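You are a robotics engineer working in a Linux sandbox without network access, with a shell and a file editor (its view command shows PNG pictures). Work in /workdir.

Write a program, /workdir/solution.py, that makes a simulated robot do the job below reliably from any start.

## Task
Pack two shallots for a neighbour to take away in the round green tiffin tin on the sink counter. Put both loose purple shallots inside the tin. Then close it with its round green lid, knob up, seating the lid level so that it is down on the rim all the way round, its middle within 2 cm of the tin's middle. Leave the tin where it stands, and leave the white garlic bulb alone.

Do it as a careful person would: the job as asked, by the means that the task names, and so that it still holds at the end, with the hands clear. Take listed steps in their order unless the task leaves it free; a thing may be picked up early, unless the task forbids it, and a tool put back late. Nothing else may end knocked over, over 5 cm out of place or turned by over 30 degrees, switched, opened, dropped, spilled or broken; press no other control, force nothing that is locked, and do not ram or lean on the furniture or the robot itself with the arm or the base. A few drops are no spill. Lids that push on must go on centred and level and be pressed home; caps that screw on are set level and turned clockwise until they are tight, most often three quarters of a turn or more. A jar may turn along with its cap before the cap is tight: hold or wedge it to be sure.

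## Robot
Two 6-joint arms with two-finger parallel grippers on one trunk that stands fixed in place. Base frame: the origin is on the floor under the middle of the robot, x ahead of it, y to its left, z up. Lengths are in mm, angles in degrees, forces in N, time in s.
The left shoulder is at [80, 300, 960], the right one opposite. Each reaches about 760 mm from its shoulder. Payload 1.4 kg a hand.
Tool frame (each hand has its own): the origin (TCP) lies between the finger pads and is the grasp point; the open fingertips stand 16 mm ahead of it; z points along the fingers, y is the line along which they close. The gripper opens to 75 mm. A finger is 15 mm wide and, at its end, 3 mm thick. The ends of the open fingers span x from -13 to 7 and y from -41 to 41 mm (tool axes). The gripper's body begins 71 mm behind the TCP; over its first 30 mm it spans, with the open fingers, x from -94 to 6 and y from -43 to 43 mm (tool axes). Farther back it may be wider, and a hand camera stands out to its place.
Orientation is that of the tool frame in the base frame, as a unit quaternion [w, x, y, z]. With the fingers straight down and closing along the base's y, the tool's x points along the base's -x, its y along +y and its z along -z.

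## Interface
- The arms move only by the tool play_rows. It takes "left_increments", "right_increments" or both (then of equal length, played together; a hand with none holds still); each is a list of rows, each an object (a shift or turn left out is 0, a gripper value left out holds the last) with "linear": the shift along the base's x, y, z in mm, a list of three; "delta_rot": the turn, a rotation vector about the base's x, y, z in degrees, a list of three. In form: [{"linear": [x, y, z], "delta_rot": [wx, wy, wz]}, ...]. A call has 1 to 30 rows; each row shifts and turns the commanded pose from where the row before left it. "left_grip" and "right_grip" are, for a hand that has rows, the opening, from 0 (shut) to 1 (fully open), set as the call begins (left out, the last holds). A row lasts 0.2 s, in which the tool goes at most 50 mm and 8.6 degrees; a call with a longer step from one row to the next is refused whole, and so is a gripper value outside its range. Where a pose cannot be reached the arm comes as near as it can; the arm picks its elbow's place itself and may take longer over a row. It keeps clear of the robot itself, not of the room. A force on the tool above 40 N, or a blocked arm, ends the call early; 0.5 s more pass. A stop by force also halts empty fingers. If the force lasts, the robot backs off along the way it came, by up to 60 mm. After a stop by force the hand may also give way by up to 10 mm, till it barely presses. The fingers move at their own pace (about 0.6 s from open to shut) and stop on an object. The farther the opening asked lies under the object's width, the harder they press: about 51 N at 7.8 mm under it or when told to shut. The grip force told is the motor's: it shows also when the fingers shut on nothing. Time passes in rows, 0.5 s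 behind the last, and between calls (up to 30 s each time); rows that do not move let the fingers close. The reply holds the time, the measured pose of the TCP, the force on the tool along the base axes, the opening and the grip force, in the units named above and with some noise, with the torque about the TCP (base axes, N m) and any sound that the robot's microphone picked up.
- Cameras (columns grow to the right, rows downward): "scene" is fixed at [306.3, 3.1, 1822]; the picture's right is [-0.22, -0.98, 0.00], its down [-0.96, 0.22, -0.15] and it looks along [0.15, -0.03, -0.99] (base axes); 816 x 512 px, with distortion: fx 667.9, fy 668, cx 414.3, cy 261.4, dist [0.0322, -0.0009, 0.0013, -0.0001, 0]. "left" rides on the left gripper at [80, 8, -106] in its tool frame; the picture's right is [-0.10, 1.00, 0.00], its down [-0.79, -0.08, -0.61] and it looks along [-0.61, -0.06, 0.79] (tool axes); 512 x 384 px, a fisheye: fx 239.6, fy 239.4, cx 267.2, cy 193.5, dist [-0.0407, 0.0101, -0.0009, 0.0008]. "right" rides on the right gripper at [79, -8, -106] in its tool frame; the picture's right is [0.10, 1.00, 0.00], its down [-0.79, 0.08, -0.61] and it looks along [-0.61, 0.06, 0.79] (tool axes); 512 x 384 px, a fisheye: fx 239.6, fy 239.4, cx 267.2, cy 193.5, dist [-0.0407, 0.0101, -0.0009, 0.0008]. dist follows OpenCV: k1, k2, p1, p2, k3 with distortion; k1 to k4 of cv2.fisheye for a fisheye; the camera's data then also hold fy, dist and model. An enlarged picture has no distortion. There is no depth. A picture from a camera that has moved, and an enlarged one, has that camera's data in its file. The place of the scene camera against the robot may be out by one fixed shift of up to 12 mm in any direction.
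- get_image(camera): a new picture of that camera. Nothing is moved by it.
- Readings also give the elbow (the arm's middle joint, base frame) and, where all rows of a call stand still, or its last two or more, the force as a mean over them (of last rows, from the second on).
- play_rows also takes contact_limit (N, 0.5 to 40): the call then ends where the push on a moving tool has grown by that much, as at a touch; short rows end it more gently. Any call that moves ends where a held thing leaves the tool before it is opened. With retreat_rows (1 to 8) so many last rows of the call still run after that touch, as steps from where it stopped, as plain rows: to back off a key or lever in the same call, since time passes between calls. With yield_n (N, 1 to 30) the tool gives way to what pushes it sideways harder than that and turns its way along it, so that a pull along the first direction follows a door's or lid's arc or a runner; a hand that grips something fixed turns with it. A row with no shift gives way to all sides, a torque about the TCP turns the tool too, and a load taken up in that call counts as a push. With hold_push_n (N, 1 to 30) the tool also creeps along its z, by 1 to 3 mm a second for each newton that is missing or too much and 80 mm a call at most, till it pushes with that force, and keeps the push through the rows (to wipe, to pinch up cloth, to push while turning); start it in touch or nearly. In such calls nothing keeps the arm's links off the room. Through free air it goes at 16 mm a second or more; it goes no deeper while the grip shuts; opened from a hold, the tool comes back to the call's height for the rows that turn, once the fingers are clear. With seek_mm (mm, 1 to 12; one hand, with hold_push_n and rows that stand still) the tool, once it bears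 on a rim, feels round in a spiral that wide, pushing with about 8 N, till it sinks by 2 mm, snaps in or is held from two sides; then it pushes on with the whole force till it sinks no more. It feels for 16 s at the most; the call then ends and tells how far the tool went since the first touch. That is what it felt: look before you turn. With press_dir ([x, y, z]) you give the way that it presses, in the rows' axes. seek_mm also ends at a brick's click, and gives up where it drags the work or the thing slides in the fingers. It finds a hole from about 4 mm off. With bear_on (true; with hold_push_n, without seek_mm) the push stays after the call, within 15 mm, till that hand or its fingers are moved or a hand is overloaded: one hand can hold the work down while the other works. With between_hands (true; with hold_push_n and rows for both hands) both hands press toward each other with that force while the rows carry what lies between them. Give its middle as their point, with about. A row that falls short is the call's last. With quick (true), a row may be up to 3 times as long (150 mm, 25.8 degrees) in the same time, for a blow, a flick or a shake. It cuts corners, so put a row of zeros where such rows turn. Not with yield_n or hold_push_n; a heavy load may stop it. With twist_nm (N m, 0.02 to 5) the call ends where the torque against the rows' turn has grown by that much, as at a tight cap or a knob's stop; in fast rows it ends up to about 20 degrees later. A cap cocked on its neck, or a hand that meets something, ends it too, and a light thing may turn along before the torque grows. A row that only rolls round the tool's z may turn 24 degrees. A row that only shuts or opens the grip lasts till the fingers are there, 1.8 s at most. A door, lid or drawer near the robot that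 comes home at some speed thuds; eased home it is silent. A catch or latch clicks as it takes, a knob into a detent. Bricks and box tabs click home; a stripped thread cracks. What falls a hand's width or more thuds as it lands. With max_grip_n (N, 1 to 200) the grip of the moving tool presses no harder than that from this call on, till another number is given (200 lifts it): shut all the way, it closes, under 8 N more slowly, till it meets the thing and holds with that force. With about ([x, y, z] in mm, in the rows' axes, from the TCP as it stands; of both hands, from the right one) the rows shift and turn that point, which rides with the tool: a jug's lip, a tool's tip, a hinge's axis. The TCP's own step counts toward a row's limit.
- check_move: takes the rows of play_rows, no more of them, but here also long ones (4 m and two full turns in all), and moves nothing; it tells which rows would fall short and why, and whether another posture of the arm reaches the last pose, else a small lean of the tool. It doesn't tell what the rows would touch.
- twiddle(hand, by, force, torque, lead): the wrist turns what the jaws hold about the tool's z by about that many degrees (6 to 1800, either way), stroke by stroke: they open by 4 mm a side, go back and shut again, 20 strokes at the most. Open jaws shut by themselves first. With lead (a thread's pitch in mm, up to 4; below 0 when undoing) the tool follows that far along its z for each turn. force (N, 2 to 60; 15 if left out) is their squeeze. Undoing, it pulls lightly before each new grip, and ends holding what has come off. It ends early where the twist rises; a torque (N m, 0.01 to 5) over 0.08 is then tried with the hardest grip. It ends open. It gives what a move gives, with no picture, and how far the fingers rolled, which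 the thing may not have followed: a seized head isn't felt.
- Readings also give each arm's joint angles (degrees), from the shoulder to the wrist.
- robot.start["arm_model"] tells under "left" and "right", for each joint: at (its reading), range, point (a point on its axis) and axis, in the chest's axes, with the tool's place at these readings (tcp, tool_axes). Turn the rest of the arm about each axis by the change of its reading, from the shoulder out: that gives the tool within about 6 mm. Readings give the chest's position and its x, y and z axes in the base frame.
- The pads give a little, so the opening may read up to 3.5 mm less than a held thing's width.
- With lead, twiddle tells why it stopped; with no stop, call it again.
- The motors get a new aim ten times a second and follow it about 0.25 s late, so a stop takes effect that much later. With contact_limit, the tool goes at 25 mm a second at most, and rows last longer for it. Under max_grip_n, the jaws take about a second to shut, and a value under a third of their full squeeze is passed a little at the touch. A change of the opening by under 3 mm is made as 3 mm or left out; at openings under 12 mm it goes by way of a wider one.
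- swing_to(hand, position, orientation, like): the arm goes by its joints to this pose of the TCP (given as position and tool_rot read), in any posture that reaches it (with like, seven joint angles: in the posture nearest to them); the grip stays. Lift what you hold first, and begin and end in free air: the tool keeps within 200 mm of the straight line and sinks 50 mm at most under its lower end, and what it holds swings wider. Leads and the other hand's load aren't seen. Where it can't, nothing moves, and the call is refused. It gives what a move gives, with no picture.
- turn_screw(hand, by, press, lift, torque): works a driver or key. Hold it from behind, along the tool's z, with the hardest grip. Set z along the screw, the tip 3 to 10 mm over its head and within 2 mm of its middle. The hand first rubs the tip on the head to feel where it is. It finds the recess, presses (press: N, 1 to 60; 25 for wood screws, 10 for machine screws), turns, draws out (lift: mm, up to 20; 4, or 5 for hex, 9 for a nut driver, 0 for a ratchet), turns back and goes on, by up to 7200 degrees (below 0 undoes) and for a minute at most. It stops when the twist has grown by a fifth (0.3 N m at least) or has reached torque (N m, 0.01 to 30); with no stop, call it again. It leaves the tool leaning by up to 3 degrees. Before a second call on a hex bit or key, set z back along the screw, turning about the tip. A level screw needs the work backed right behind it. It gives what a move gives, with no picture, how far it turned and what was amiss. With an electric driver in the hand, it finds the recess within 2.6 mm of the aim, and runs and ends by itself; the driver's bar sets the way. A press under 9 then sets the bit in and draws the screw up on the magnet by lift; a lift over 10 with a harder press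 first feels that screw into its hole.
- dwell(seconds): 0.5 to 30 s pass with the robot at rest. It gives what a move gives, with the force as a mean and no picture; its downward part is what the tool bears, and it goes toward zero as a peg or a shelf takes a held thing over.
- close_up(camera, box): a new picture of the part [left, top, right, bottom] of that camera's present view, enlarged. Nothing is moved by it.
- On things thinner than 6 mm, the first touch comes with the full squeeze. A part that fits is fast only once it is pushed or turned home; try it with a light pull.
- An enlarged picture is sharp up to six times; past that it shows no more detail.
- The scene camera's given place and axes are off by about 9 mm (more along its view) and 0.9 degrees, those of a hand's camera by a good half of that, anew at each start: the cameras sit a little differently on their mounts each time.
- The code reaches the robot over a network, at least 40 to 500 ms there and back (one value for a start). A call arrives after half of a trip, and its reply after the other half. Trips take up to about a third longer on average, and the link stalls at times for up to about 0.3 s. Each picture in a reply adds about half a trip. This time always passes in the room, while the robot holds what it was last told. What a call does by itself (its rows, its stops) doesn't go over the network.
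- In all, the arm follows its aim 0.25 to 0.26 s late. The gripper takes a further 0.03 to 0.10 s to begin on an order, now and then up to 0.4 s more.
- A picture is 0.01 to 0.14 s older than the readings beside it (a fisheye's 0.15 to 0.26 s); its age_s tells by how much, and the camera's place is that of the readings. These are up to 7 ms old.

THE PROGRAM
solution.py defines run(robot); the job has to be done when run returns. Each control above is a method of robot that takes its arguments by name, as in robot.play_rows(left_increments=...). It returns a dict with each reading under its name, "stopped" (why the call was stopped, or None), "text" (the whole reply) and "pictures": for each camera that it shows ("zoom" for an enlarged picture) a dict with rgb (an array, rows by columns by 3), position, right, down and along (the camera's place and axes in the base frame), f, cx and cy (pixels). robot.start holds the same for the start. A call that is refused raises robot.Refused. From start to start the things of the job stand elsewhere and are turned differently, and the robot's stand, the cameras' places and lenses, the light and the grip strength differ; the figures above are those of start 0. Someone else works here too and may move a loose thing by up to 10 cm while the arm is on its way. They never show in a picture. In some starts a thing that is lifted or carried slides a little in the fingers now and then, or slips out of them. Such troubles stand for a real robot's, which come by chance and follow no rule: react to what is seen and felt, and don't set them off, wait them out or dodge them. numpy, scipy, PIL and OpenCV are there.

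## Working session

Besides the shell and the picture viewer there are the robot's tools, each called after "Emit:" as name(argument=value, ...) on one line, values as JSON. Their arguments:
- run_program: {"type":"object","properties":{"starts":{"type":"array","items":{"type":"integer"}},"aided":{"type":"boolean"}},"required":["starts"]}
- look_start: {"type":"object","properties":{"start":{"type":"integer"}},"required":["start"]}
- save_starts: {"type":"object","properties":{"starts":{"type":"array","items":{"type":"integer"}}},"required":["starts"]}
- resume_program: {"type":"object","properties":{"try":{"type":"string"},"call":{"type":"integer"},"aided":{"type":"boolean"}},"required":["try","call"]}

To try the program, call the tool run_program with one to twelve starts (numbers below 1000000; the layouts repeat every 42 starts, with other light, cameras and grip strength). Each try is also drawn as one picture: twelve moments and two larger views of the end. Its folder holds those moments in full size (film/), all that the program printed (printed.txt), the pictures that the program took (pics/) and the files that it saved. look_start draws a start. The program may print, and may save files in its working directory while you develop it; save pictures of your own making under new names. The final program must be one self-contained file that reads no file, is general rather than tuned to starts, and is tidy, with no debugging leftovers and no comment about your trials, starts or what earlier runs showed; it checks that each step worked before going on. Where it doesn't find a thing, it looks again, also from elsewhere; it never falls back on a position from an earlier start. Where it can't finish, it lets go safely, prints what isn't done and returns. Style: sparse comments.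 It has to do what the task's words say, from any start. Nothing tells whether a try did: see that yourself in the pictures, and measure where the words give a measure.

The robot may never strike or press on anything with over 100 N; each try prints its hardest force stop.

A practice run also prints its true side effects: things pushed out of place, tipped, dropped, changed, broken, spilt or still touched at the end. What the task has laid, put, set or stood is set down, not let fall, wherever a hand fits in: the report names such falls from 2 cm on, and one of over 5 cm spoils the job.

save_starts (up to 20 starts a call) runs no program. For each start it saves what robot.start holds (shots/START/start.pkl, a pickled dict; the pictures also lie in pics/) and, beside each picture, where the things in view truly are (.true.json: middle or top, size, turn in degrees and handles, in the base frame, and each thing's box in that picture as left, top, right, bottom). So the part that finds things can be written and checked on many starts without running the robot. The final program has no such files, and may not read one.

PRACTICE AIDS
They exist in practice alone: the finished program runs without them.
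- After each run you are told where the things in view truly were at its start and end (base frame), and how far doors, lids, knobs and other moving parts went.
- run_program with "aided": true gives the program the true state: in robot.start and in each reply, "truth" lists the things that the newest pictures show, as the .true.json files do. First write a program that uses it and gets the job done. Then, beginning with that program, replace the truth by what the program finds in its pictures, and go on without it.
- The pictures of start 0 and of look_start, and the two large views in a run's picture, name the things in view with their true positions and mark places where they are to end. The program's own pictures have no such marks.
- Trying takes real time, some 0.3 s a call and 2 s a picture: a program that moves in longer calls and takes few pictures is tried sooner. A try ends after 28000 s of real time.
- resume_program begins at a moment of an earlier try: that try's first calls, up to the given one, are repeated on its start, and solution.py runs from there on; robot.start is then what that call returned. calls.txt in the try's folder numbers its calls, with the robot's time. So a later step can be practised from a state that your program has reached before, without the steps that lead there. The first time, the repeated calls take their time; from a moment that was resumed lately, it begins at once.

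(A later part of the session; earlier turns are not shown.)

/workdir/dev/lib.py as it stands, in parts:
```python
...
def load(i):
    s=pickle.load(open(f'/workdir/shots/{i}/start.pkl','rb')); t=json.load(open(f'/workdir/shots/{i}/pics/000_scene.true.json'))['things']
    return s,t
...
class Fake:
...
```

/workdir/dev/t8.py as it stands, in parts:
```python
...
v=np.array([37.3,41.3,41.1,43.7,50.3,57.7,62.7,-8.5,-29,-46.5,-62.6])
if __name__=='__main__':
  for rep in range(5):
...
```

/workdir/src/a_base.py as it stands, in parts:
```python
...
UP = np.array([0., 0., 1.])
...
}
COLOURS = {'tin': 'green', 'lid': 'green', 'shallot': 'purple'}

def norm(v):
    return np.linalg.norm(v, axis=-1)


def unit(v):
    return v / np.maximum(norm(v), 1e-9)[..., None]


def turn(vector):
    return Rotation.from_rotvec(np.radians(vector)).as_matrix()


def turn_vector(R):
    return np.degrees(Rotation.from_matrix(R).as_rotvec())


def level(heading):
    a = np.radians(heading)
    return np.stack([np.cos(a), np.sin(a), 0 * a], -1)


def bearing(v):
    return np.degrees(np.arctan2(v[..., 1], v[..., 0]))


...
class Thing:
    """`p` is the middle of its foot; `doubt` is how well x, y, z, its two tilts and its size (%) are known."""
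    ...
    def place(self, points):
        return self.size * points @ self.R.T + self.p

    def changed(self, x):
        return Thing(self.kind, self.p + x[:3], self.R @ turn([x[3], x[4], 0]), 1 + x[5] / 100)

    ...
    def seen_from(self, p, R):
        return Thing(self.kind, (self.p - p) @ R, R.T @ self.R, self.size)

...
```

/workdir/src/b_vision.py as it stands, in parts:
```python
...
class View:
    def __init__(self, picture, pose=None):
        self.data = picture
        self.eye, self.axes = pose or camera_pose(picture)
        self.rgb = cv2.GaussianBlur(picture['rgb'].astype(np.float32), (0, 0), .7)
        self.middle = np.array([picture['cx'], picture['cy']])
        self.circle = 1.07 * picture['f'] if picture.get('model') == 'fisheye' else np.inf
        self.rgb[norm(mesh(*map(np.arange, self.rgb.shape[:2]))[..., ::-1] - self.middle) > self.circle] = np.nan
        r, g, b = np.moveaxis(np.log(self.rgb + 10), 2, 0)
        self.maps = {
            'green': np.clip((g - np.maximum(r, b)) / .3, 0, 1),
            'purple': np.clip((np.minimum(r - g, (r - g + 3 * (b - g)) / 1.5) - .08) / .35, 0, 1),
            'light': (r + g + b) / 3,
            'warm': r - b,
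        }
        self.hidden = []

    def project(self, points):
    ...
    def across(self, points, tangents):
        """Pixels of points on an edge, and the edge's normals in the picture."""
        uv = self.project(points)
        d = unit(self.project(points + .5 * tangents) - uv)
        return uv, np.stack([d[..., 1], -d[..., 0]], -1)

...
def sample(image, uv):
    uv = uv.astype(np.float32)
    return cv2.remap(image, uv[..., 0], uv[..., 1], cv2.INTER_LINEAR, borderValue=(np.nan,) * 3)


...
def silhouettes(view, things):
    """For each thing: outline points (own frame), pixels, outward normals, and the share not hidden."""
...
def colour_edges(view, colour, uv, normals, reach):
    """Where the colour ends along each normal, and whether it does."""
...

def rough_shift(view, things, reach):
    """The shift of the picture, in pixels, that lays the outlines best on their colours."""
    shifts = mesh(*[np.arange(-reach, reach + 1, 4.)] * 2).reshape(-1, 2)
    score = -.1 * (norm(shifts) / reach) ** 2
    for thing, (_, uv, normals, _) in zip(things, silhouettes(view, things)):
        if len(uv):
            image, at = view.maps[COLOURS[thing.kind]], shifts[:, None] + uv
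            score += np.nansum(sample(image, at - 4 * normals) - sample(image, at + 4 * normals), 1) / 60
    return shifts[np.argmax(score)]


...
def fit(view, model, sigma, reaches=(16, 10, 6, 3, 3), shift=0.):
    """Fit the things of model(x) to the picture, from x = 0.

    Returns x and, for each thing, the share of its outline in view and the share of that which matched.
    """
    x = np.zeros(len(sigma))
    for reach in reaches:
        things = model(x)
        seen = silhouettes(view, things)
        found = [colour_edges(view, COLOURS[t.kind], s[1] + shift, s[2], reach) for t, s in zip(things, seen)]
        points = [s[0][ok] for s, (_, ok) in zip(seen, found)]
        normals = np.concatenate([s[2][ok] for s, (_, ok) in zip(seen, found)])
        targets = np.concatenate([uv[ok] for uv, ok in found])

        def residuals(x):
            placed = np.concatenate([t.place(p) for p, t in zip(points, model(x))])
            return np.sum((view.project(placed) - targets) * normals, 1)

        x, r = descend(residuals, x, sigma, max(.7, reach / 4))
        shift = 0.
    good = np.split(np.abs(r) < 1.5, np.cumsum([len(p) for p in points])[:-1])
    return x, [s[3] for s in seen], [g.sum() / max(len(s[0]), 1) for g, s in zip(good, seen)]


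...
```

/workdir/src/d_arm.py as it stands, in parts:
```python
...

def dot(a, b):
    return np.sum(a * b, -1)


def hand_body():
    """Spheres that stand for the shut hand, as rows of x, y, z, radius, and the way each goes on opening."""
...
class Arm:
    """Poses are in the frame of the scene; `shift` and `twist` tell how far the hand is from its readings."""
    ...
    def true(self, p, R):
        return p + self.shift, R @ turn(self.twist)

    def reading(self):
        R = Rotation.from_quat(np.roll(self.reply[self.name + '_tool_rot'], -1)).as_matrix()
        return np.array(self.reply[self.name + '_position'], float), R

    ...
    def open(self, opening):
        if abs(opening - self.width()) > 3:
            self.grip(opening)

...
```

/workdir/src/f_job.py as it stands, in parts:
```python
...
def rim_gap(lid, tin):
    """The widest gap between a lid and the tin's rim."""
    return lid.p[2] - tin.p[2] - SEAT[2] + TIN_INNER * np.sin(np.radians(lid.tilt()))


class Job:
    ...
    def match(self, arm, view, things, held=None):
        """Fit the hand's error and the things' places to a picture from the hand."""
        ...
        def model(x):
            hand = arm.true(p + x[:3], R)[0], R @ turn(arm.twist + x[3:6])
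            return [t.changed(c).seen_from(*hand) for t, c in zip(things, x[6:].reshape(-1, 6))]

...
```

View /tmp/m.jpg

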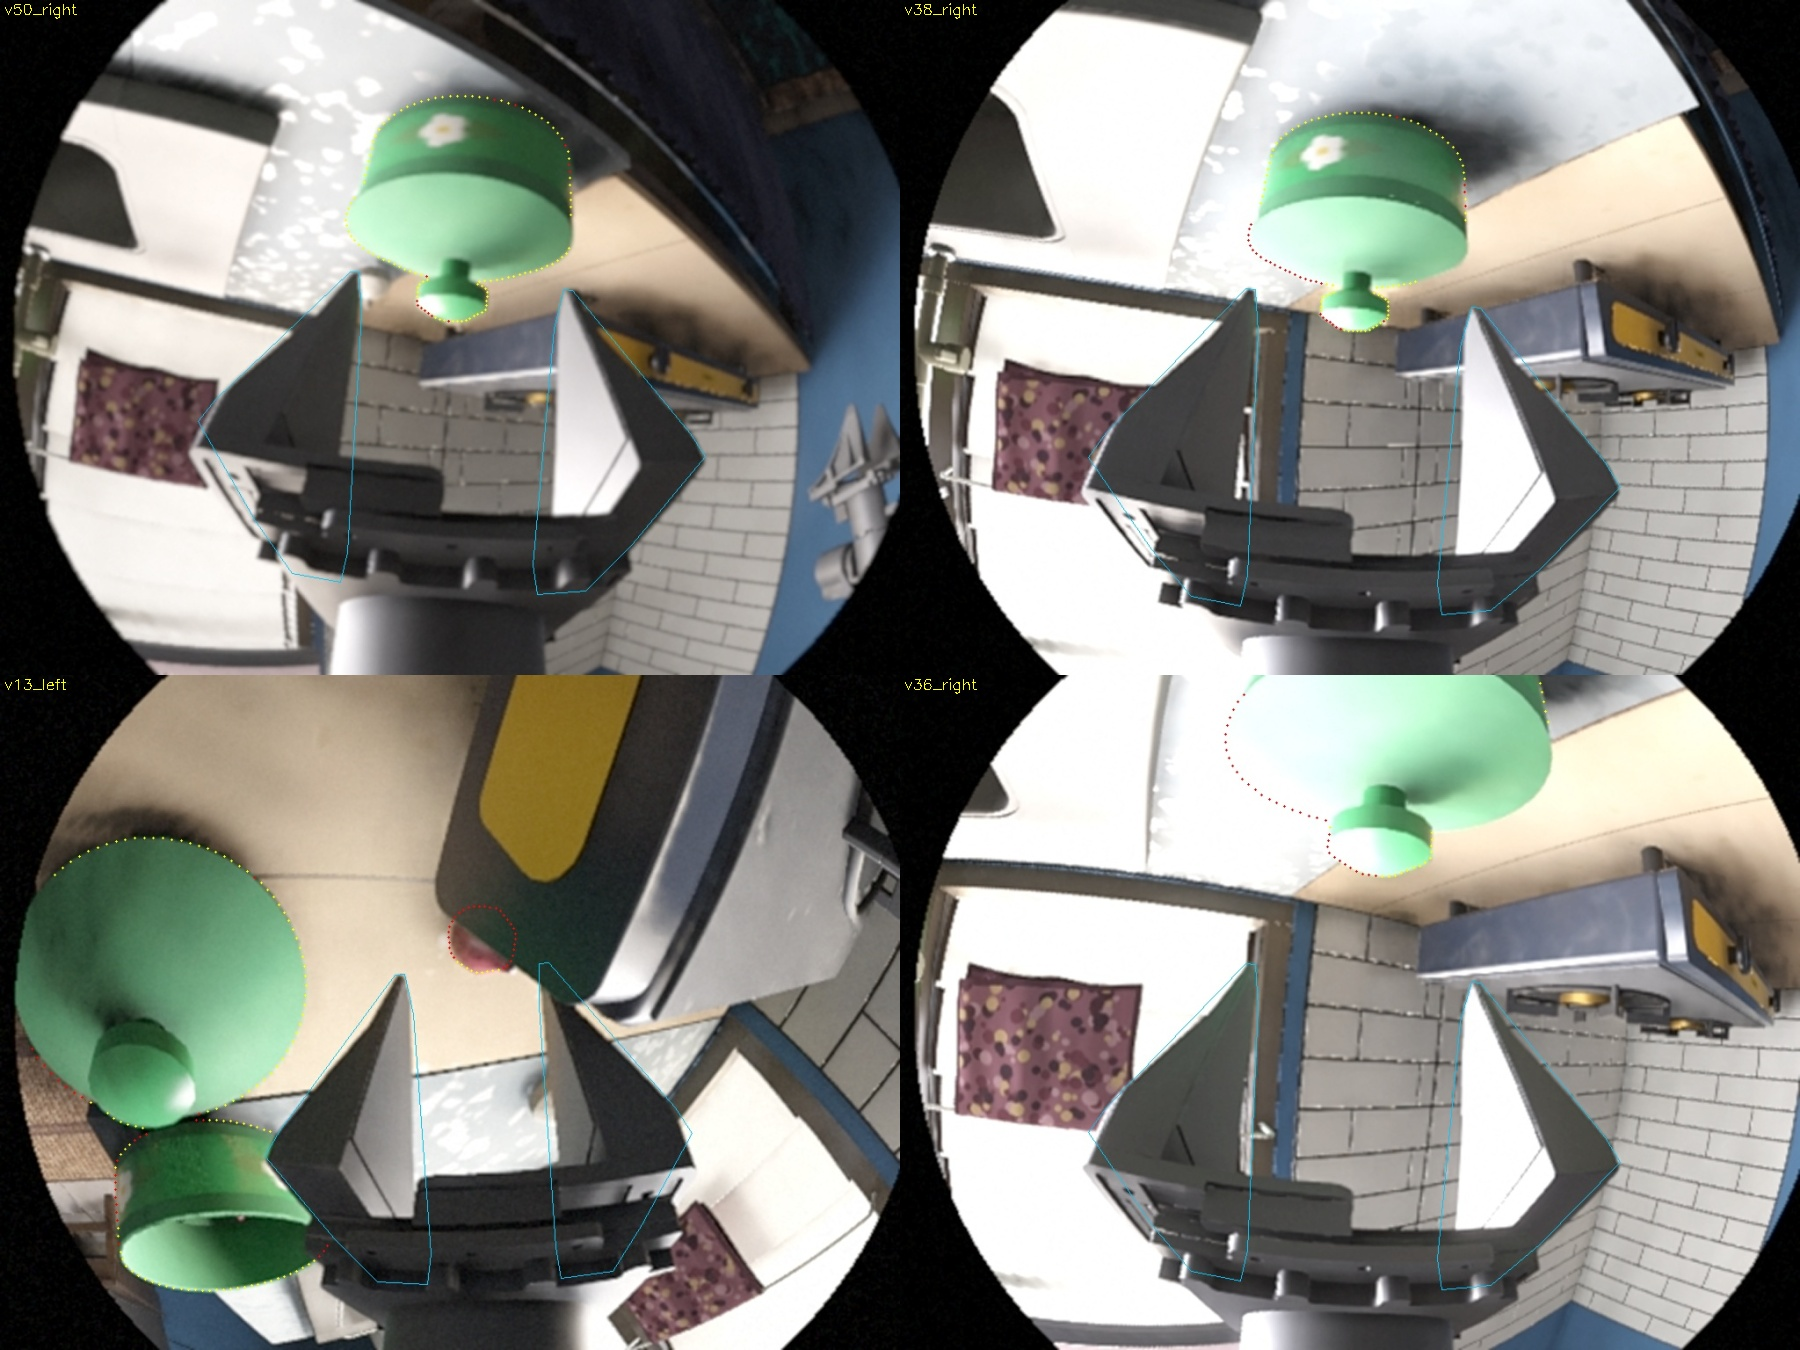

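```bash
cd /workdir; for s in 12 19 4; do echo "## $s"; sed -E 's/ +/ /g' runs/011_start$s/dbg.txt | sed -n '/grip (0, 45/,/== close False/p' | grep -E "glide|travel|plan" | cut -c1-150 | sed -E 's/ w 3.*calls/ c/; s/ plan.*\[([^]]*)\] end.*/ plan \1/' | grep -v plan | head -16; done; grep -E "glide" runs/011_start*/dbg.txt | wc -l; cat dev/v5.py | head -30
```

```text
## 12
 glide t 190.2 to [452.4 166.7 934.9] err [-1.7 0.7 -4.1] [0.3 1.1 0.2] F [-0.9, -0.2, -3.5] c 1
 glide t 192.2 to [452.4 166.7 973.4] err [-2.7 0.1 -4.1] [0.3 1. 0.1] F [1.0, 0.1, -2.9] c 1
 travel left t 198.3 at [ 439.5 -46.6 1004.5] dq [-0. -0.2 0.6 0.4 -0.2 -0.3] w 39.0
 glide t 205.7 to [443. -48.5 983.6] err [-0.7 1. -2.4] [0.4 0.4 0. ] F [1.2, -1.8, -2.2] c 4
 glide t 208.2 to [443.6 -47.8 967.7] err [-2. 1.8 1.4] [0.1 0.2 0.1] F [3.7, -3.0, 0.1] c 1
 glide t 210.5 to [444. -47.6 967.7] err [-2.1 1.8 -0.1] [ 0.1 0.3 -0.1] F [-3.9, 3.9, -2.5] c 1
 glide t 212.8 to [443.9 -46.8 967.8] err [-1.8 0.9 -0.2] [-0.1 0.1 -0.2] F [-2.9, 3.2, -1.9] c 1
 glide t 215.0 to [444. -46.8 967.8] err [-3.5 1.9 -1.7] [ 0.6 0.8 -0. ] F [-3.4, 2.6, -2.0] c 1
 glide t 218.0 to [443.9 -47.4 952.8] err [ 0.2 -0.5 4.3] [-0.3 -0.1 -0.2] F [1.0, -1.4, 1.3] c 1
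 glide t 222.5 to [444.1 -47.6 980.3] err [-1.2 -1.6 3.8] [-0.4 -0.2 -0.3] F [0.4, -0.1, -2.6] w 74.9 calls 1
 glide t 224.4 to [ 444.1 -47.6 1007.8] err [-1.1 -0.1 3.6] [-0.3 -0.2 -0.1] F [-3.3, 2.3, -3.0] w 74.9 calls 1
## 19
 glide t 163.0 to [518.4 110.9 934.7] err [-2.6 0.9 -5.8] [ 0.3 0.9 -0. ] F [-1.2, -0.2, -3.1] c 1
 glide t 165.0 to [518.2 110.9 973.2] err [-2.3 1.4 -4. ] [ 0.3 0.9 -0. ] F [-1.3, 0.8, -4.3] c 1
 travel left t 170.5 at [ 523.5 -28.7 1001.9] dq [ 0.2 0.6 -0.1 0.5 -0. -0.2] w 38.9
 glide t 176.6 to [522.2 -31.1 984.1] err [0.7 0.3 0.7] [0.1 0. 0.2] F [-1.3, 1.3, -4.0] c 4
 glide t 178.8 to [522.5 -29.7 968.3] err [-2.5 0.8 0.1] [ 0.4 0.3 -0.2] F [8.7, -6.4, 1.5] c 1
 glide t 180.6 to [523.5 -28.2 968.3] err [-2.8 -1.1 0.9] [-0. 0.3 0. ] F [6.2, -5.2, 0.4] c 1
 glide t 182.3 to [522.7 -28.6 968.3] err [-2.6 0. -2.7] [ 0.2 0.8 -0.1] F [-5.4, 4.4, -2.3] c 1
 glide t 184.1 to [522.7 -28. 968. ] err [-2.7 -0.4 -1.3] [ 0.6 0.6 -0.2] F [5.0, -3.1, -0.1] c 1
 glide t 186.6 to [522.2 -28.5 953.3] err [-1.1 -1.3 7.2] [-0.6 -0.4 -0.1] F [5.7, -4.8, 1.4] c 1
 glide t 188.6 to [522.6 -29.8 968.2] err [-2. 0.4 -6.8] [ 0.5 0.6 -0. ] F [-10.8, 8.8, -4.7] c 1
 glide t 190.5 to [520.8 -28. 968.2] err [-2.3 -0.3 2.5] [0.1 0.1 0.1] F [5.8, -3.6, 1.3] c 1
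 glide t 192.3 to [520.5 -27.4 972.8] err [-3.5 -0.2 -0.2] [ 0.3 0.5 -0.1] F [5.0, -3.8, 0.7] c 1
 glide t 194.2 to [523.1 -29.4 973.3] err [-2.8 0.7 -6.8] [ 0.3 0.6 -0.1] F [-9.6, 6.9, -4.5] c 1
 glide t 196.5 to [523.8 -28.9 958.4] err [-0.7 -2.2 3.6] [-0.2 -0.1 -0.2] F [0.8, -1.0, 2.4] c 1
 glide t 200.5 to [523. -26.9 985.8] err [-0.3 -2.9 4.8] [-0.5 -0.4 -0.1] F [-0.3, 0.0, -2.1] w 74.8 calls 1
 glide t 202.2 to [ 523. -26.8 1013.3] err [-0.9 -2. 1.2] [-0.5 -0.5 -0.1] F [-5.4, 2.7, -3.0] w 74.8 calls 1
## 4
 glide t 227.3 to [538.3 81.7 934.6] err [-1.3 -1.4 -5.9] [-0.6 0.8 0.1] F [0.3, 0.7, -2.4] c 1
 glide t 229.7 to [533.3 75.7 973.1] err [-1. -0.9 -5. ] [-0.6 0.6 0.3] F [-0.3, -1.4, -2.7] c 1
 travel right t 235.8 at [ 506.1 -82. 1007.3] dq [ 0.1 0.2 -0.3 1. -0. 0.1] w 39.0
 glide t 243.9 to [508.6 -82.1 985.1] err [-1.2 0.1 0.3] [-0. 0. 0.2] F [2.9, 1.5, -2.1] c 4
 glide t 246.9 to [507.8 -80.7 969.3] err [-0.8 -0.7 -5.2] [-0.2 0.9 -0. ] F [0.2, 0.6, 1.2] c 1
 glide t 249.4 to [507.3 -80.7 969.2] err [-1. 0.1 -0.9] [ 0. 0.4 -0.2] F [4.2, 1.7, -1.3] c 1
 glide t 251.9 to [507.3 -81.5 969.2] err [-0.1 -0.8 -0.5] [-0.2 0.3 -0.3] F [1.4, 1.5, -2.0] c 1
 glide t 255.4 to [507.8 -82.8 954.1] err [2.8 1.2 2.3] [ 0.1 -0.6 -0.2] F [1.3, 1.6, 3.1] c 1
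 glide t 260.5 to [507.1 -83.9 981.5] err [ 1.4 -0.6 2.3] [ 0.5 -0.4 -0. ] F [-0.9, 0.9, -2.8] w 75.0 calls 1
 glide t 262.4 to [ 507. -83.9 1009. ] err [0.8 0.2 4.5] [ 0.7 -0.6 -0.2] F [-0.8, 0.6, -2.1] w 75.0 calls 1
570
import re,glob,sys,numpy as np
np.set_printoptions(suppress=True,precision=1,linewidth=200)
def arr(s): return np.array([float(x) for x in s.replace(',',' ').split()])
for f in sorted(glob.glob(sys.argv[1]+'*/dbg.txt')):
    last=None
    for l in open(f):
        m=re.match(r'\s+glide t (\S+) to \[(.*?)\] err \[(.*?)\] \[.*?\] F \[(.*?)\] w \S+ (\S*) ?calls (\d+)',l)
        if m: last=(arr(m[2]),arr(m[3]),arr(m[4]),m[5],m[6]); continue
        m=re.match(r'\s+grip \((.*?)\) w (\S+) \S+ at \[(.*?)\] F \[(.*?)\]',l)
        if m and last is not None:
            print(f[9:17],'shut' if m[1].startswith('0') else 'open',last[0].round(),'err',last[1],'F',last[2],last[3],last[4],'drift',arr(m[3])-last[0]-last[1])
        last=None
```

```bash
cd /workdir; cat > dev/w1.py <<'E'
exec(open('/workdir/dev/lib.py').read())
def looks(pattern):
    for d in sorted(glob.glob(pattern)):
        seen=set()
        for L in pickle.load(open(d+'/looks.pkl','rb'))[::-1]:
            if L['n'] in seen or not L['truth']: continue
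            seen.add(L['n']); T={t['name']:t for t in L['truth'] if 'centre' in t}
            if 'tiffin lid' in T and 'tiffin tin' in T:
                L['rel']=np.array(T['tiffin lid']['centre'])-T['tiffin tin']['centre']+[0,0,1.5]; L['tilt']=T['tiffin lid']['tilt']; L['run']=d.split('_start')[1]; L['dir']=d
                yield L
def setup(L):
    arm=Arm(Fake(S0),L['side']); arm.reading=lambda:L['reading']; arm.shift,arm.twist,arm.looked_from,arm.mount=L['shift'],L['twist'],L['looked'],L['mount']
    view=View(L['pic'],L['mount']); view.hidden=L['hidden']
    things=[]
    for k,p,R,d in L['things']: t=Thing(k,p.copy(),R.copy()); t.doubt=d; things.append(t)
    return arm,view,things
S0=load(0)[0]; job=Job(Fake(S0))
def inspects(pattern): return [L for L in looks(pattern) if L['held'] is None and L['rel'][2]>50 and (L['reading'][0]+L['shift'])[2]>990 and norm((L['reading'][0]+L['shift']-L['things'][0][1])[:2])>60]
E
cat > dev/w2.py <<'E'
exec(open('/workdir/dev/w1.py').read())
ims=[]
for L in inspects('runs/011_start*'):
    arm,view,things=setup(L)
    x,_,sh,m=job.match(arm,view,things)
    p,R=arm.reading(); hand=arm.true(p+x[:3],R)[0],R@turn(arm.twist+x[3:6])
    T=[t.changed(c) for t,c in zip(things,x[6:].reshape(-1,6))]
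    e=T[1].p-T[0].p-L['rel']; h=bearing(T[0].p-arm.base)
    print(L['run'],L['n'],L['side'],'err',e@turn([0,0,h]),'tilt',turn_vector(T[1].R)[:2],L['tilt'],'twist',arm.twist+x[3:6],'mount',L['mount'][0]-[79.5,8*arm.side,-106], L['pic']['f'])
    c=view.project(T[0].seen_from(*hand).place(55*UP)).astype(int)
    if L['run'] in('7','13','31','17','4','37') and (L['run'] not in [i[0] for i in ims] or L['tilt']>1):
        o=cv2.resize(L['pic']['rgb'],None,fx=4,fy=4,interpolation=cv2.INTER_CUBIC)
        for t,(_,uv,n,_) in zip(T,silhouettes(view,[t.seen_from(*hand) for t in T])):
            for u in uv: cv2.circle(o,tuple(((u+.5)*4).astype(int).tolist()),1,(255,0,0),-1)
        ims.append((L['run'],o[4*c[1]-300:4*c[1]+300,4*c[0]-320:4*c[0]+320,::-1]))
ims=[cv2.putText(np.ascontiguousarray(cv2.resize(o,(640,600))),r,(5,30),0,1,(0,255,255),2) for r,o in ims][:6]
cv2.imwrite('/tmp/m.jpg',np.vstack([np.hstack(ims[:3]),np.hstack(ims[3:6])]))
E
python3 dev/w2.py
```

```text
12 24 right err [ 0.06 -0.78  0.56] tilt [-0.18  0.36] 0 twist [-0.4  -1.44 -0.46] mount [ 3.2  -2.51 -9.  ] 239.6
13 82 right err [ 0.8  -0.33  1.33] tilt [-1.17  1.37] 0 twist [-2.17  0.9   0.69] mount [ 6.08 -1.42 -8.03] 239.6
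13 72 right err [-2.43 -1.28  2.33] tilt [-0.68  1.13] 0 twist [-2.2   0.95  0.75] mount [ 6.08 -1.42 -8.03] 239.6
13 60 right err [ 0.69 -0.63  1.  ] tilt [ 1.21 -2.02] 3 twist [-2.12  0.73  0.83] mount [ 6.08 -1.42 -8.03] 239.6
13 43 right err [-1.91 -1.1   2.81] tilt [-0.3   0.68] 0 twist [-2.27  0.66  1.14] mount [ 6.08 -1.42 -8.03] 239.6
13 31 right err [-2.1  -0.69  3.45] tilt [-0.15  0.65] 0 twist [-2.07  0.78  1.34] mount [ 6.08 -1.42 -8.03] 239.6
17 24 left err [ 1.75 -0.22 -2.46] tilt [2.01 3.38] 0 twist [-2.25  1.69  0.17] mount [5.68 1.73 0.45] 239.6
19 29 right err [ 0.85 -1.01 -0.26] tilt [-0.36  0.3 ] 0 twist [ 0.31 -1.95  2.39] mount [0.41 8.49 1.95] 239.6
22 21 right err [ 2.97 -0.79 -0.06] tilt [-0.86  0.63] 0 twist [ 2.22 -0.35 -3.2 ] mount [  7.94   2.94 -10.04] 239.6
3 24 right err [ 0.15 -0.14 -1.26] tilt [-0.22  0.71] 0 twist [-0.35  1.09  4.93] mount [-3.9   1.68  2.63] 239.6
31 64 right err [-3.26 -1.8   2.92] tilt [-2.06  0.81] 0 twist [ 1.67 -0.53 -0.42] mount [0.45 1.55 0.77] 239.6
31 61 right err [-1.51 -1.88  0.97] tilt [-1.84  1.36] 0 twist [ 1.63 -0.27  0.02] mount [0.45 1.55 0.77] 239.6
31 47 right err [-2.49 -1.3   0.93] tilt [-2.4   1.18] 0 twist [ 1.59 -0.21 -0.08] mount [0.45 1.55 0.77] 239.6
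31 38 right err [-3.05 -0.83  1.75] tilt [-2.03  1.21] 0 twist [ 1.51 -0.13 -0.12] mount [0.45 1.55 0.77] 239.6
31 35 right err [-2.04 -1.47  1.27] tilt [-1.83  0.36] 0 twist [ 1.4  -0.79  0.13] mount [0.45 1.55 0.77] 239.6
31 26 right err [-2.66 -1.42  1.76] tilt [-1.31  1.05] 0 twist [ 1.34 -0.82  0.09] mount [0.45 1.55 0.77] 239.6
36 22 right err [ 2.28 -0.56 -0.93] tilt [-1.08  1.16] 0 twist [0.79 1.11 2.73] mount [-1.04  2.81  1.9 ] 239.6
37 23 right err [ 0.92 -0.41  0.21] tilt [-0.19 -0.01] 0 twist [3.04 2.04 0.75] mount [-3.02 -0.02 -0.58] 239.6
4 26 right err [ 2.11  0.18 -1.62] tilt [-1.    0.79] 0 twist [-1.07 -1.36 -2.39] mount [-0.29  0.48 -3.84] 239.6
7 60 right err [ 0.38 -0.55  2.5 ] tilt [ 0.18 -0.1 ] 0 twist [-0.65  0.48  6.49] mount [-0.4   3.92 -8.81] 239.6
7 50 right err [-2.67 -0.38  4.11] tilt [ 0.56 -0.1 ] 0 twist [-0.88  0.5   6.63] mount [-0.4   3.92 -8.81] 239.6
7 33 right err [-1.46 -1.07  3.79] tilt [0.38 0.07] 0 twist [-0.9   0.51  6.65] mount [-0.4   3.92 -8.81] 239.6
7 24 right err [ 0.02 -1.41  2.74] tilt [0.5  0.09] 0 twist [-0.89  0.53  6.68] mount [-0.4   3.92 -8.81] 239.6
```

View /tmp/m.jpg

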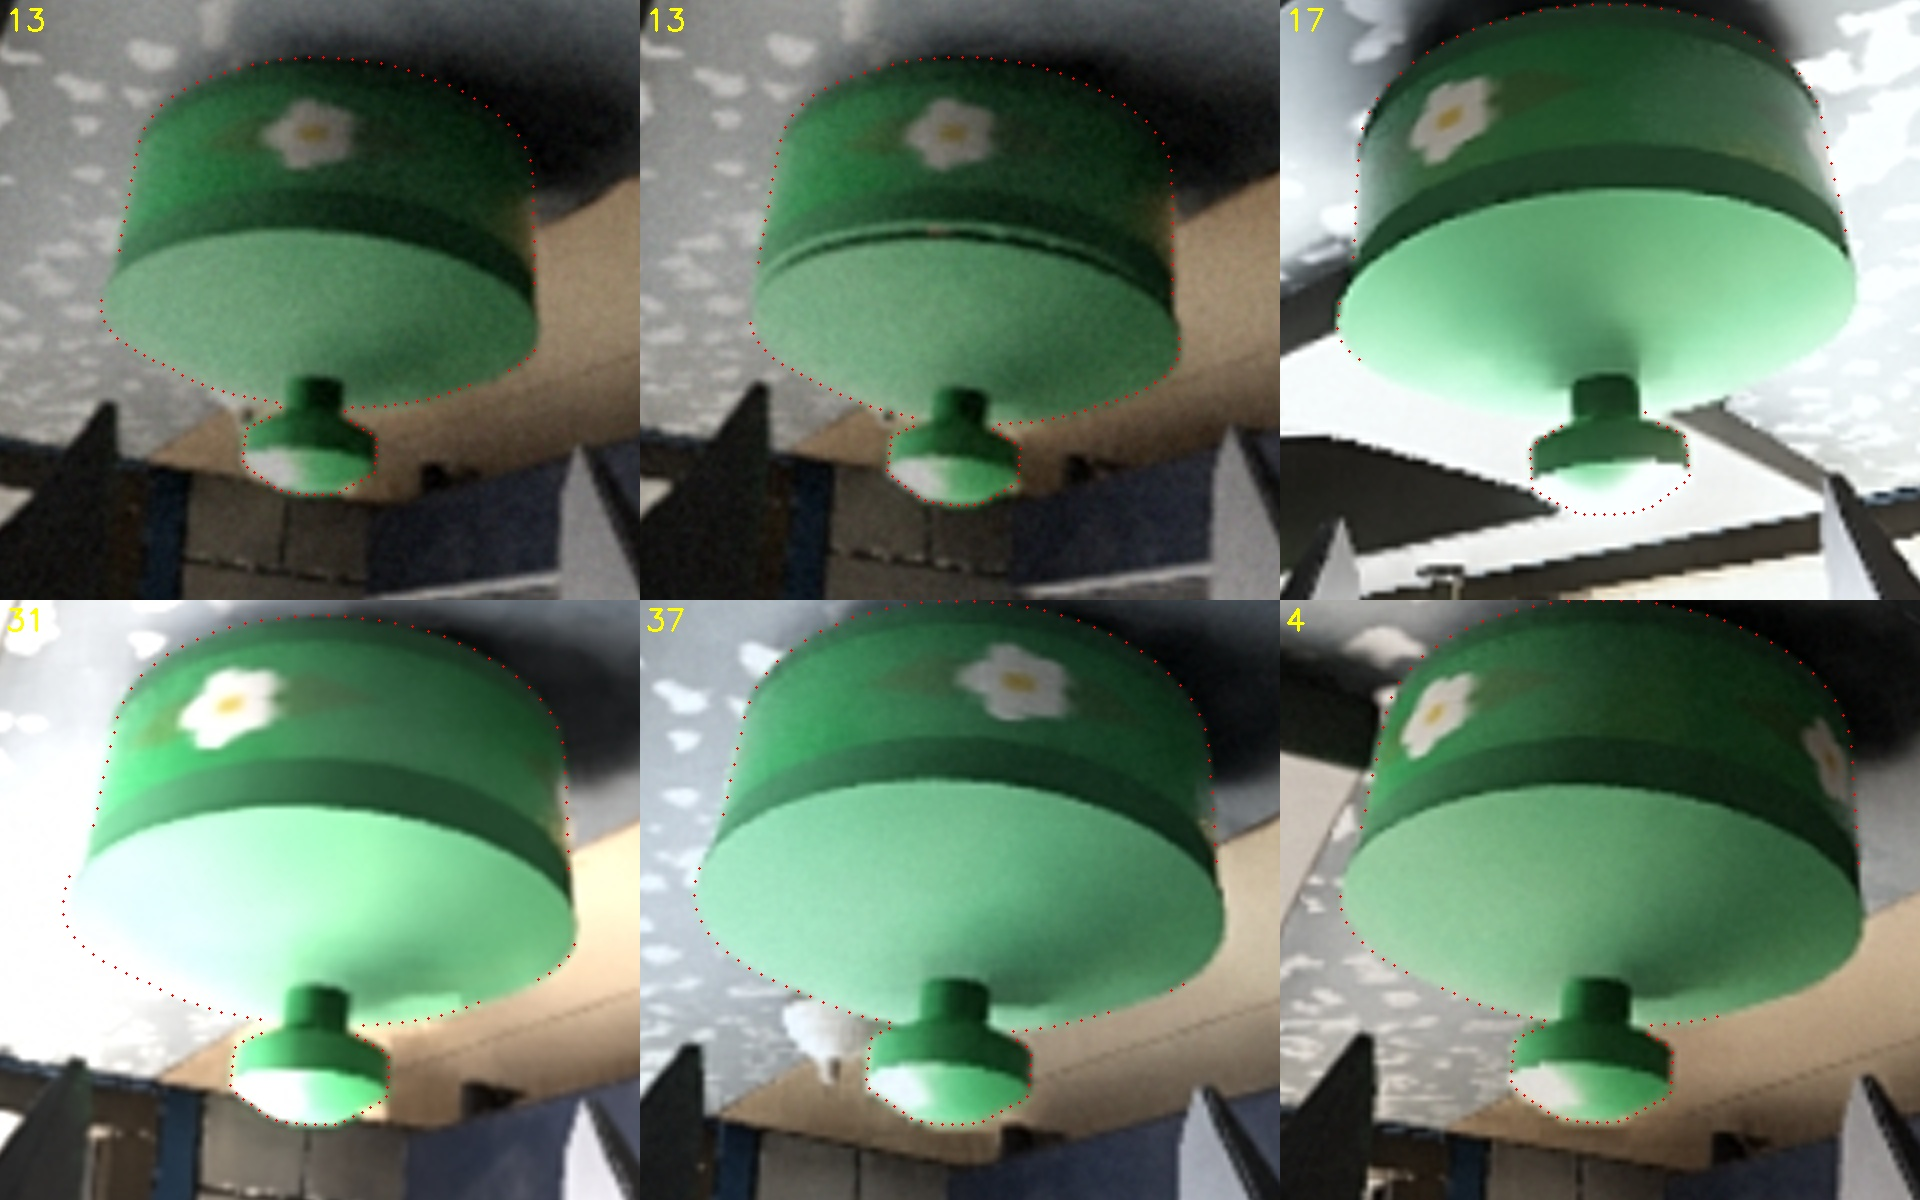

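```bash
cd /workdir; cat > dev/ed.py <<'E'
def sub(f,a,b,n=1):
    s=open('/workdir/src/'+f).read(); assert s.count(a)>=1,(f,a); open('/workdir/src/'+f,'w').write(s.replace(a,b) if n==0 else s.replace(a,b,n))
E
python3 - <<'E'
exec(open('/workdir/dev/ed.py').read())
sub('a_base.py',"COLOURS = {","""# Level circles (radius, height) where the paint turns brighter above (1) or below (-1).
CREASES = {'tin': (65.5, 51., -1), 'lid': (68., 8.4, 1)}
COLOURS = {""")
sub('a_base.py','''def turn(vector):''','''def dot(a, b):
    return np.sum(a * b, -1)


def turn(vector):''')
sub('d_arm.py','''def dot(a, b):
    return np.sum(a * b, -1)


''','')
sub('b_vision.py',"            'warm': r - b,\n","            'warm': r - b,\n            'paint': g,\n")
sub('b_vision.py','''def rough_shift(''','''def crease_edges(view, thing, reach):
    """Points of a thing's crease (own frame), their normals in the picture, and where they are seen."""
    radius, height, side = CREASES[thing.kind]
    eye = (view.eye - thing.p) @ thing.R
    out = level(bearing(eye) + np.arange(-72, 73, 3.))
    points = radius * out + height * UP
    uv, normals = view.across(thing.place(points), side * np.cross(UP, out) @ thing.R.T)
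    found, ok = colour_edges(view, 'paint', uv, normals, reach)
    ok &= (dot(out, unit(eye - points)) > .2) & (sample(view.maps['green'], (found + 2 * normals)[None])[0] > .3)
    return points[ok], normals[ok], found[ok]


def rough_shift(''')
sub('b_vision.py','''        points = [s[0][ok] for s, (_, ok) in zip(seen, found)]
        normals = np.concatenate([s[2][ok] for s, (_, ok) in zip(seen, found)])
        targets = np.concatenate([uv[ok] for uv, ok in found])

        def residuals(x):
            placed = np.concatenate([t.place(p) for p, t in zip(points, model(x))])
            return np.sum((view.project(placed) - targets) * normals, 1)
''','''        edges = [(k, s[0][ok], s[2][ok], uv[ok]) for k, (s, (uv, ok)) in enumerate(zip(seen, found))]
        edges += [(k, *crease_edges(view, t, reach)) for k, t in enumerate(things)
                  if t.kind in CREASES and reach <= 4 and norm(t.p - view.eye) < 330]
        owners, points, normals, targets = zip(*edges)
        normals, targets = np.concatenate(normals), np.concatenate(targets)

        def residuals(x):
            moved = model(x)
            placed = np.concatenate([moved[k].place(p) for k, p in zip(owners, points)])
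            return dot(view.project(placed) - targets, normals)
''')
E
cat > dev/w3.py <<'E'
exec(open('/workdir/dev/w1.py').read())
def run_insp(LL,verbose=True):
    E=[]
    for L in LL:
        arm,view,things=setup(L)
        x,_,sh,m=job.match(arm,view,things)
        p,R=arm.reading(); hand=arm.true(p+x[:3],R)[0],R@turn(arm.twist+x[3:6])
        T=[t.changed(c) for t,c in zip(things,x[6:].reshape(-1,6))]
        h=bearing(T[0].p-arm.base); e=(T[1].p-T[0].p-L['rel'])@turn([0,0,h]); tv=turn_vector(T[1].R)@turn([0,0,h])
        cr=[]
        for t in T:
            t=t.seen_from(*hand); pts,n,f=crease_edges(view,t,4); cr+=[len(pts),np.median(dot(view.project(t.place(pts))-f,n)) if len(pts) else 0]
        E.append([*e,*tv[:2],rim_gap(T[1],T[0]),L['tilt']])
        if verbose: print(L['run'],L['n'],'err',e,'tilt',tv[:2],L['tilt'],'gap %.1f'%rim_gap(T[1],T[0]),'dtw',x[3:6],'cr',np.array(cr))
    E=np.array(E); s=E[E[:,-1]<1]; print('mean',s.mean(0),'std',s.std(0),'gap',s[:,5].min().round(1),s[:,5].max().round(1),'bad',E[E[:,-1]>=1,5])
if __name__=='__main__' and len(sys.argv)==1: run_insp(inspects('runs/011_start*'))
E
python3 dev/w3.py
```

```text
12 24 err [-0.13 -0.74  0.62] tilt [0.08 0.25] 0 gap 0.9 dtw [-0.08 -0.07 -0.07] cr [9.   5.99 5.   2.61]
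13 82 err [ 0.52 -0.33  1.27] tilt [-0.46  1.61] 0 gap 3.1 dtw [-0.04 -0.09 -0.01] cr [5.   6.   4.   2.85]
13 72 err [-3.22 -1.23  2.21] tilt [-0.18  1.15] 0 gap 3.5 dtw [-0.11 -0.02  0.01] cr [5.   6.   5.   1.59]
13 60 err [ 0.07 -0.8   0.77] tilt [ 0.14 -2.16] 3 gap 7.1 dtw [ 0.03 -0.01 -0.19] cr [15.    6.    5.    2.82]
13 43 err [-2.03 -1.27  2.74] tilt [-0.08  0.45] 0 gap 3.2 dtw [-0.35 -0.03 -0.02] cr [1.   6.   4.   2.52]
13 31 err [-2.88 -0.67  3.54] tilt [0.1  0.69] 0 gap 4.3 dtw [-0.13 -0.11 -0.08] cr [3.   6.   5.   2.31]
17 24 err [ 1.7  -0.27 -2.47] tilt [0.07 3.91] 0 gap 1.8 dtw [-0.15 -0.11  0.05] cr [10.   5.5  2.   3.7]
19 29 err [ 0.62 -0.85 -0.17] tilt [-0.06  0.3 ] 0 gap 0.2 dtw [-0.13 -0.06 -0.01] cr [21.    5.3   5.    2.67]
22 21 err [ 2.12 -0.85  0.27] tilt [-0.5   0.98] 0 gap 1.5 dtw [ 0.12  0.04 -0.07] cr [4.   6.   3.   3.19]
3 24 err [-0.11 -0.41 -1.2 ] tilt [-0.21  0.54] 0 gap -0.6 dtw [ 0.09 -0.06  0.06] cr [9.   5.5  5.   2.78]
31 64 err [-3.12 -1.87  2.77] tilt [-1.44  1.3 ] 0 gap 4.9 dtw [ 0.06 -0.27 -0.29] cr [2.   6.   4.   3.41]
31 61 err [-2.15 -1.9   0.93] tilt [-1.14  2.06] 0 gap 3.5 dtw [ 0.15 -0.13 -0.11] cr [3.   6.   4.   3.02]
31 47 err [-3.28 -1.29  1.13] tilt [-1.67  2.07] 0 gap 4.1 dtw [ 0.13 -0.19 -0.05] cr [5.   5.79 5.   3.06]
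31 38 err [-3.07 -0.91  1.91] tilt [-1.33  1.8 ] 0 gap 4.4 dtw [ 0.13  0.63 -0.14] cr [1.   6.   4.   3.74]
31 35 err [-2.09 -1.57  1.27] tilt [-1.59  1.15] 0 gap 3.4 dtw [ 0.09 -0.   -0.03] cr [1.   6.   3.   3.61]
31 26 err [-3.1  -1.4   1.79] tilt [-0.71  1.64] 0 gap 3.8 dtw [ 0.09 -0.06 -0.13] cr [1.   6.   4.   2.84]
36 22 err [ 2.16 -0.53 -0.83] tilt [-0.51  1.41] 0 gap 0.8 dtw [ 0.07 -0.11 -0.1 ] cr [6.   5.75 3.   3.59]
37 23 err [ 0.92 -0.34  0.26] tilt [-0.1  -0.03] 0 gap 0.4 dtw [ 0.31 -0.05 -0.08] cr [7.   5.5  3.   2.84]
4 26 err [ 1.63  0.4  -1.68] tilt [-0.26  0.93] 0 gap -0.6 dtw [-0.02 -0.06  0.06] cr [5.   6.   4.   3.02]
7 60 err [ 0.58 -0.52  2.47] tilt [ 0.14 -0.3 ] 0 gap 2.8 dtw [ 0.12  0.08 -0.11] cr [5.   6.   4.   2.83]
7 50 err [-3.15 -0.45  4.19] tilt [ 0.45 -0.49] 0 gap 4.9 dtw [ 0.01 -0.01 -0.02] cr [5.   4.88 3.   3.67]
7 33 err [-1.21 -0.94  3.8 ] tilt [ 0.35 -0.21] 0 gap 4.2 dtw [-0.01 -0.02 -0.02] cr [3.   6.   4.   2.92]
7 24 err [-0.25 -1.39  2.8 ] tilt [ 0.49 -0.28] 0 gap 3.4 dtw [ 0.02  0.12 -0.12] cr [5.   5.   3.   4.54]
mean [-0.89 -0.88  1.26 -0.39  0.95  2.64  0.  ] std [1.93 0.56 1.75 0.64 1.   1.73 0.  ] gap -0.6 4.9 bad [7.15]
```

```bash
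cd /workdir; sed -i 's/side \* np.cross(UP, out) @/side * np.cross(out, UP) @/' src/b_vision.py; python3 dev/w3.py
```

```text
12 24 err [-0.56 -1.07  1.24] tilt [ 0.32 -0.16] 0 gap 1.6 dtw [-0.27  0.09  0.15] cr [13.    0.6  34.    0.01]
13 82 err [ 0.21 -0.87  1.26] tilt [-0.01 -0.16] 0 gap 1.4 dtw [-0.28  0.07  0.28] cr [27.    0.16 37.   -0.04]
13 72 err [-2.95 -1.56  2.54] tilt [-0.01  0.21] 0 gap 2.8 dtw [-0.28  0.29  0.2 ] cr [25.    0.18 34.   -0.04]
13 60 err [-1.28 -0.98  2.36] tilt [ 0.63 -3.02] 3 gap 9.7 dtw [-0.25  0.41  0.09] cr [27.    0.32 35.    0.01]
13 43 err [-3.03 -1.26  2.75] tilt [-0.13 -0.51] 0 gap 3.3 dtw [-0.36  0.01  0.02] cr [26.    0.7  35.   -0.05]
13 31 err [-4.16 -0.73  3.59] tilt [-0.01 -0.2 ] 0 gap 3.8 dtw [-0.12 -0.09 -0.1 ] cr [25.    0.5  35.   -0.01]
17 24 err [ 1.04 -0.09 -0.81] tilt [-0.12  1.38] 0 gap 0.7 dtw [-0.14  0.6  -0.01] cr [32.    0.42 40.   -0.04]
19 29 err [-0.75 -0.56  1.25] tilt [-0.29 -0.09] 0 gap 1.6 dtw [-0.02  0.37 -0.11] cr [25.    0.58 34.   -0.04]
22 21 err [-0.42 -0.95  1.68] tilt [-0.34 -0.37] 0 gap 2.2 dtw [-0.02  0.46  0.14] cr [17.    0.45 34.   -0.01]
3 24 err [-0.45 -0.41  0.32] tilt [0.09 0.68] 0 gap 1.1 dtw [-0.08  0.65  0.2 ] cr [28.    0.37 36.   -0.05]
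31 64 err [-3.54 -2.65  2.63] tilt [-0.28  1.14] 0 gap 3.9 dtw [-0.61  0.32  0.77] cr [25.    0.09 30.    0.01]
31 61 err [-2.23 -2.97  1.92] tilt [-1.18  0.99] 0 gap 3.6 dtw [-0.23  0.24  0.3 ] cr [23.    0.15 30.    0.02]
31 47 err [-3.05 -1.75  1.7 ] tilt [-1.04  1.49] 0 gap 3.7 dtw [-0.22  0.2   0.32] cr [26.    0.21 33.   -0.  ]
31 38 err [-2.95 -1.53  1.51] tilt [-0.43  1.57] 0 gap 3.3 dtw [-0.44  1.06  0.44] cr [24.    0.13 33.    0.  ]
31 35 err [-2.55 -1.77  2.39] tilt [-0.83  0.52] 0 gap 3.5 dtw [-0.18  0.31  0.28] cr [25.    0.12 32.   -0.03]
31 26 err [-3.61 -2.1   2.74] tilt [-0.39  0.88] 0 gap 3.8 dtw [-0.2   0.25  0.19] cr [24.    0.15 28.   -0.  ]
36 22 err [ 1.58 -0.65 -0.12] tilt [-0.22  0.47] 0 gap 0.5 dtw [-0.16  0.43  0.24] cr [23.    0.26 37.   -0.05]
37 23 err [ 0.18 -0.64  1.26] tilt [-0.05  0.19] 0 gap 1.5 dtw [0.12 0.44 0.12] cr [16.    0.34 34.   -0.02]
4 26 err [ 0.87 -0.01 -0.12] tilt [-0.32  0.38] 0 gap 0.4 dtw [ 0.09  0.48 -0.02] cr [19.    0.48 39.   -0.01]
7 60 err [-1.44 -0.61  2.38] tilt [ 0.14 -1.45] 0 gap 4.0 dtw [ 0.06  0.15 -0.04] cr [ 5.    1.32 31.    0.01]
7 50 err [-3.94 -0.23  4.15] tilt [ 0.31 -1.43] 0 gap 5.8 dtw [-0.   -0.01 -0.  ] cr [ 5.    1.09 33.   -0.02]
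7 33 err [-1.77 -0.86  3.41] tilt [ 0.25 -1.34] 0 gap 4.9 dtw [-0.02 -0.01 -0.  ] cr [ 5.    1.23 33.   -0.03]
7 24 err [-1.96 -1.3   2.85] tilt [ 0.5 -1.2] 0 gap 4.3 dtw [-0.06  0.21 -0.03] cr [ 5.    1.23 34.    0.01]
mean [-1.61 -1.12  1.84 -0.18  0.14  2.8   0.  ] std [1.7  0.76 1.24 0.41 0.91 1.47 0.  ] gap 0.4 5.8 bad [9.75]
```

```bash
cd /workdir; cat > dev/w4.py <<'E'
exec(open('/workdir/dev/w1.py').read())
ims=[]
want=[tuple(a.split(':')) for a in sys.argv[2:]]
for L in looks(sys.argv[1]):
    if (L['run'],str(L['n'])) not in want: continue
    arm,view,things=setup(L)
    held=None if L['held'] is None else Thing('lid',*L['held'])
    x,_,sh,m=job.match(arm,view,things,held)
    p,R=arm.reading(); hand=arm.true(p+x[:3],R)[0],R@turn(arm.twist+x[3:6])
    T=[t.changed(c).seen_from(*hand) for t,c in zip(things,x[6:].reshape(-1,6))]+([held] if held else [])
    c=view.project(T[0].place(55*UP)).astype(int); k=3 if held else 6
    im=(255*(L['pic']['rgb']/255.)**.6).astype(np.uint8)
    o=cv2.resize(cv2.copyMakeBorder(im,200,200,200,200,0),None,fx=k,fy=k,interpolation=cv2.INTER_CUBIC); P=lambda u:tuple(((u+200.5)*k).astype(int).tolist())
    for t,(_,uv,n,_) in zip(T,silhouettes(view,T)):
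        f,ok=colour_edges(view,'green',uv,n,3)
        pts,n2,f2=crease_edges(view,t,3)
        for u in [*uv,*view.project(t.place(pts))] if len(pts) else uv: cv2.circle(o,P(u),2,(255,0,0),-1)
        for u in [*f[ok],*f2]: cv2.circle(o,P(u),1,(255,255,0),-1)
    c=P(c); ims.append(cv2.putText(np.ascontiguousarray(o[c[1]-450:c[1]+450,c[0]-450:c[0]+450,::-1]),L['run'],(5,30),0,1,(0,255,255),2))
cv2.imwrite('/tmp/m.jpg',np.hstack(ims))
E
python3 dev/w4.py 'runs/011_start*' 7:50 4:26
```

```text
(no output)
```

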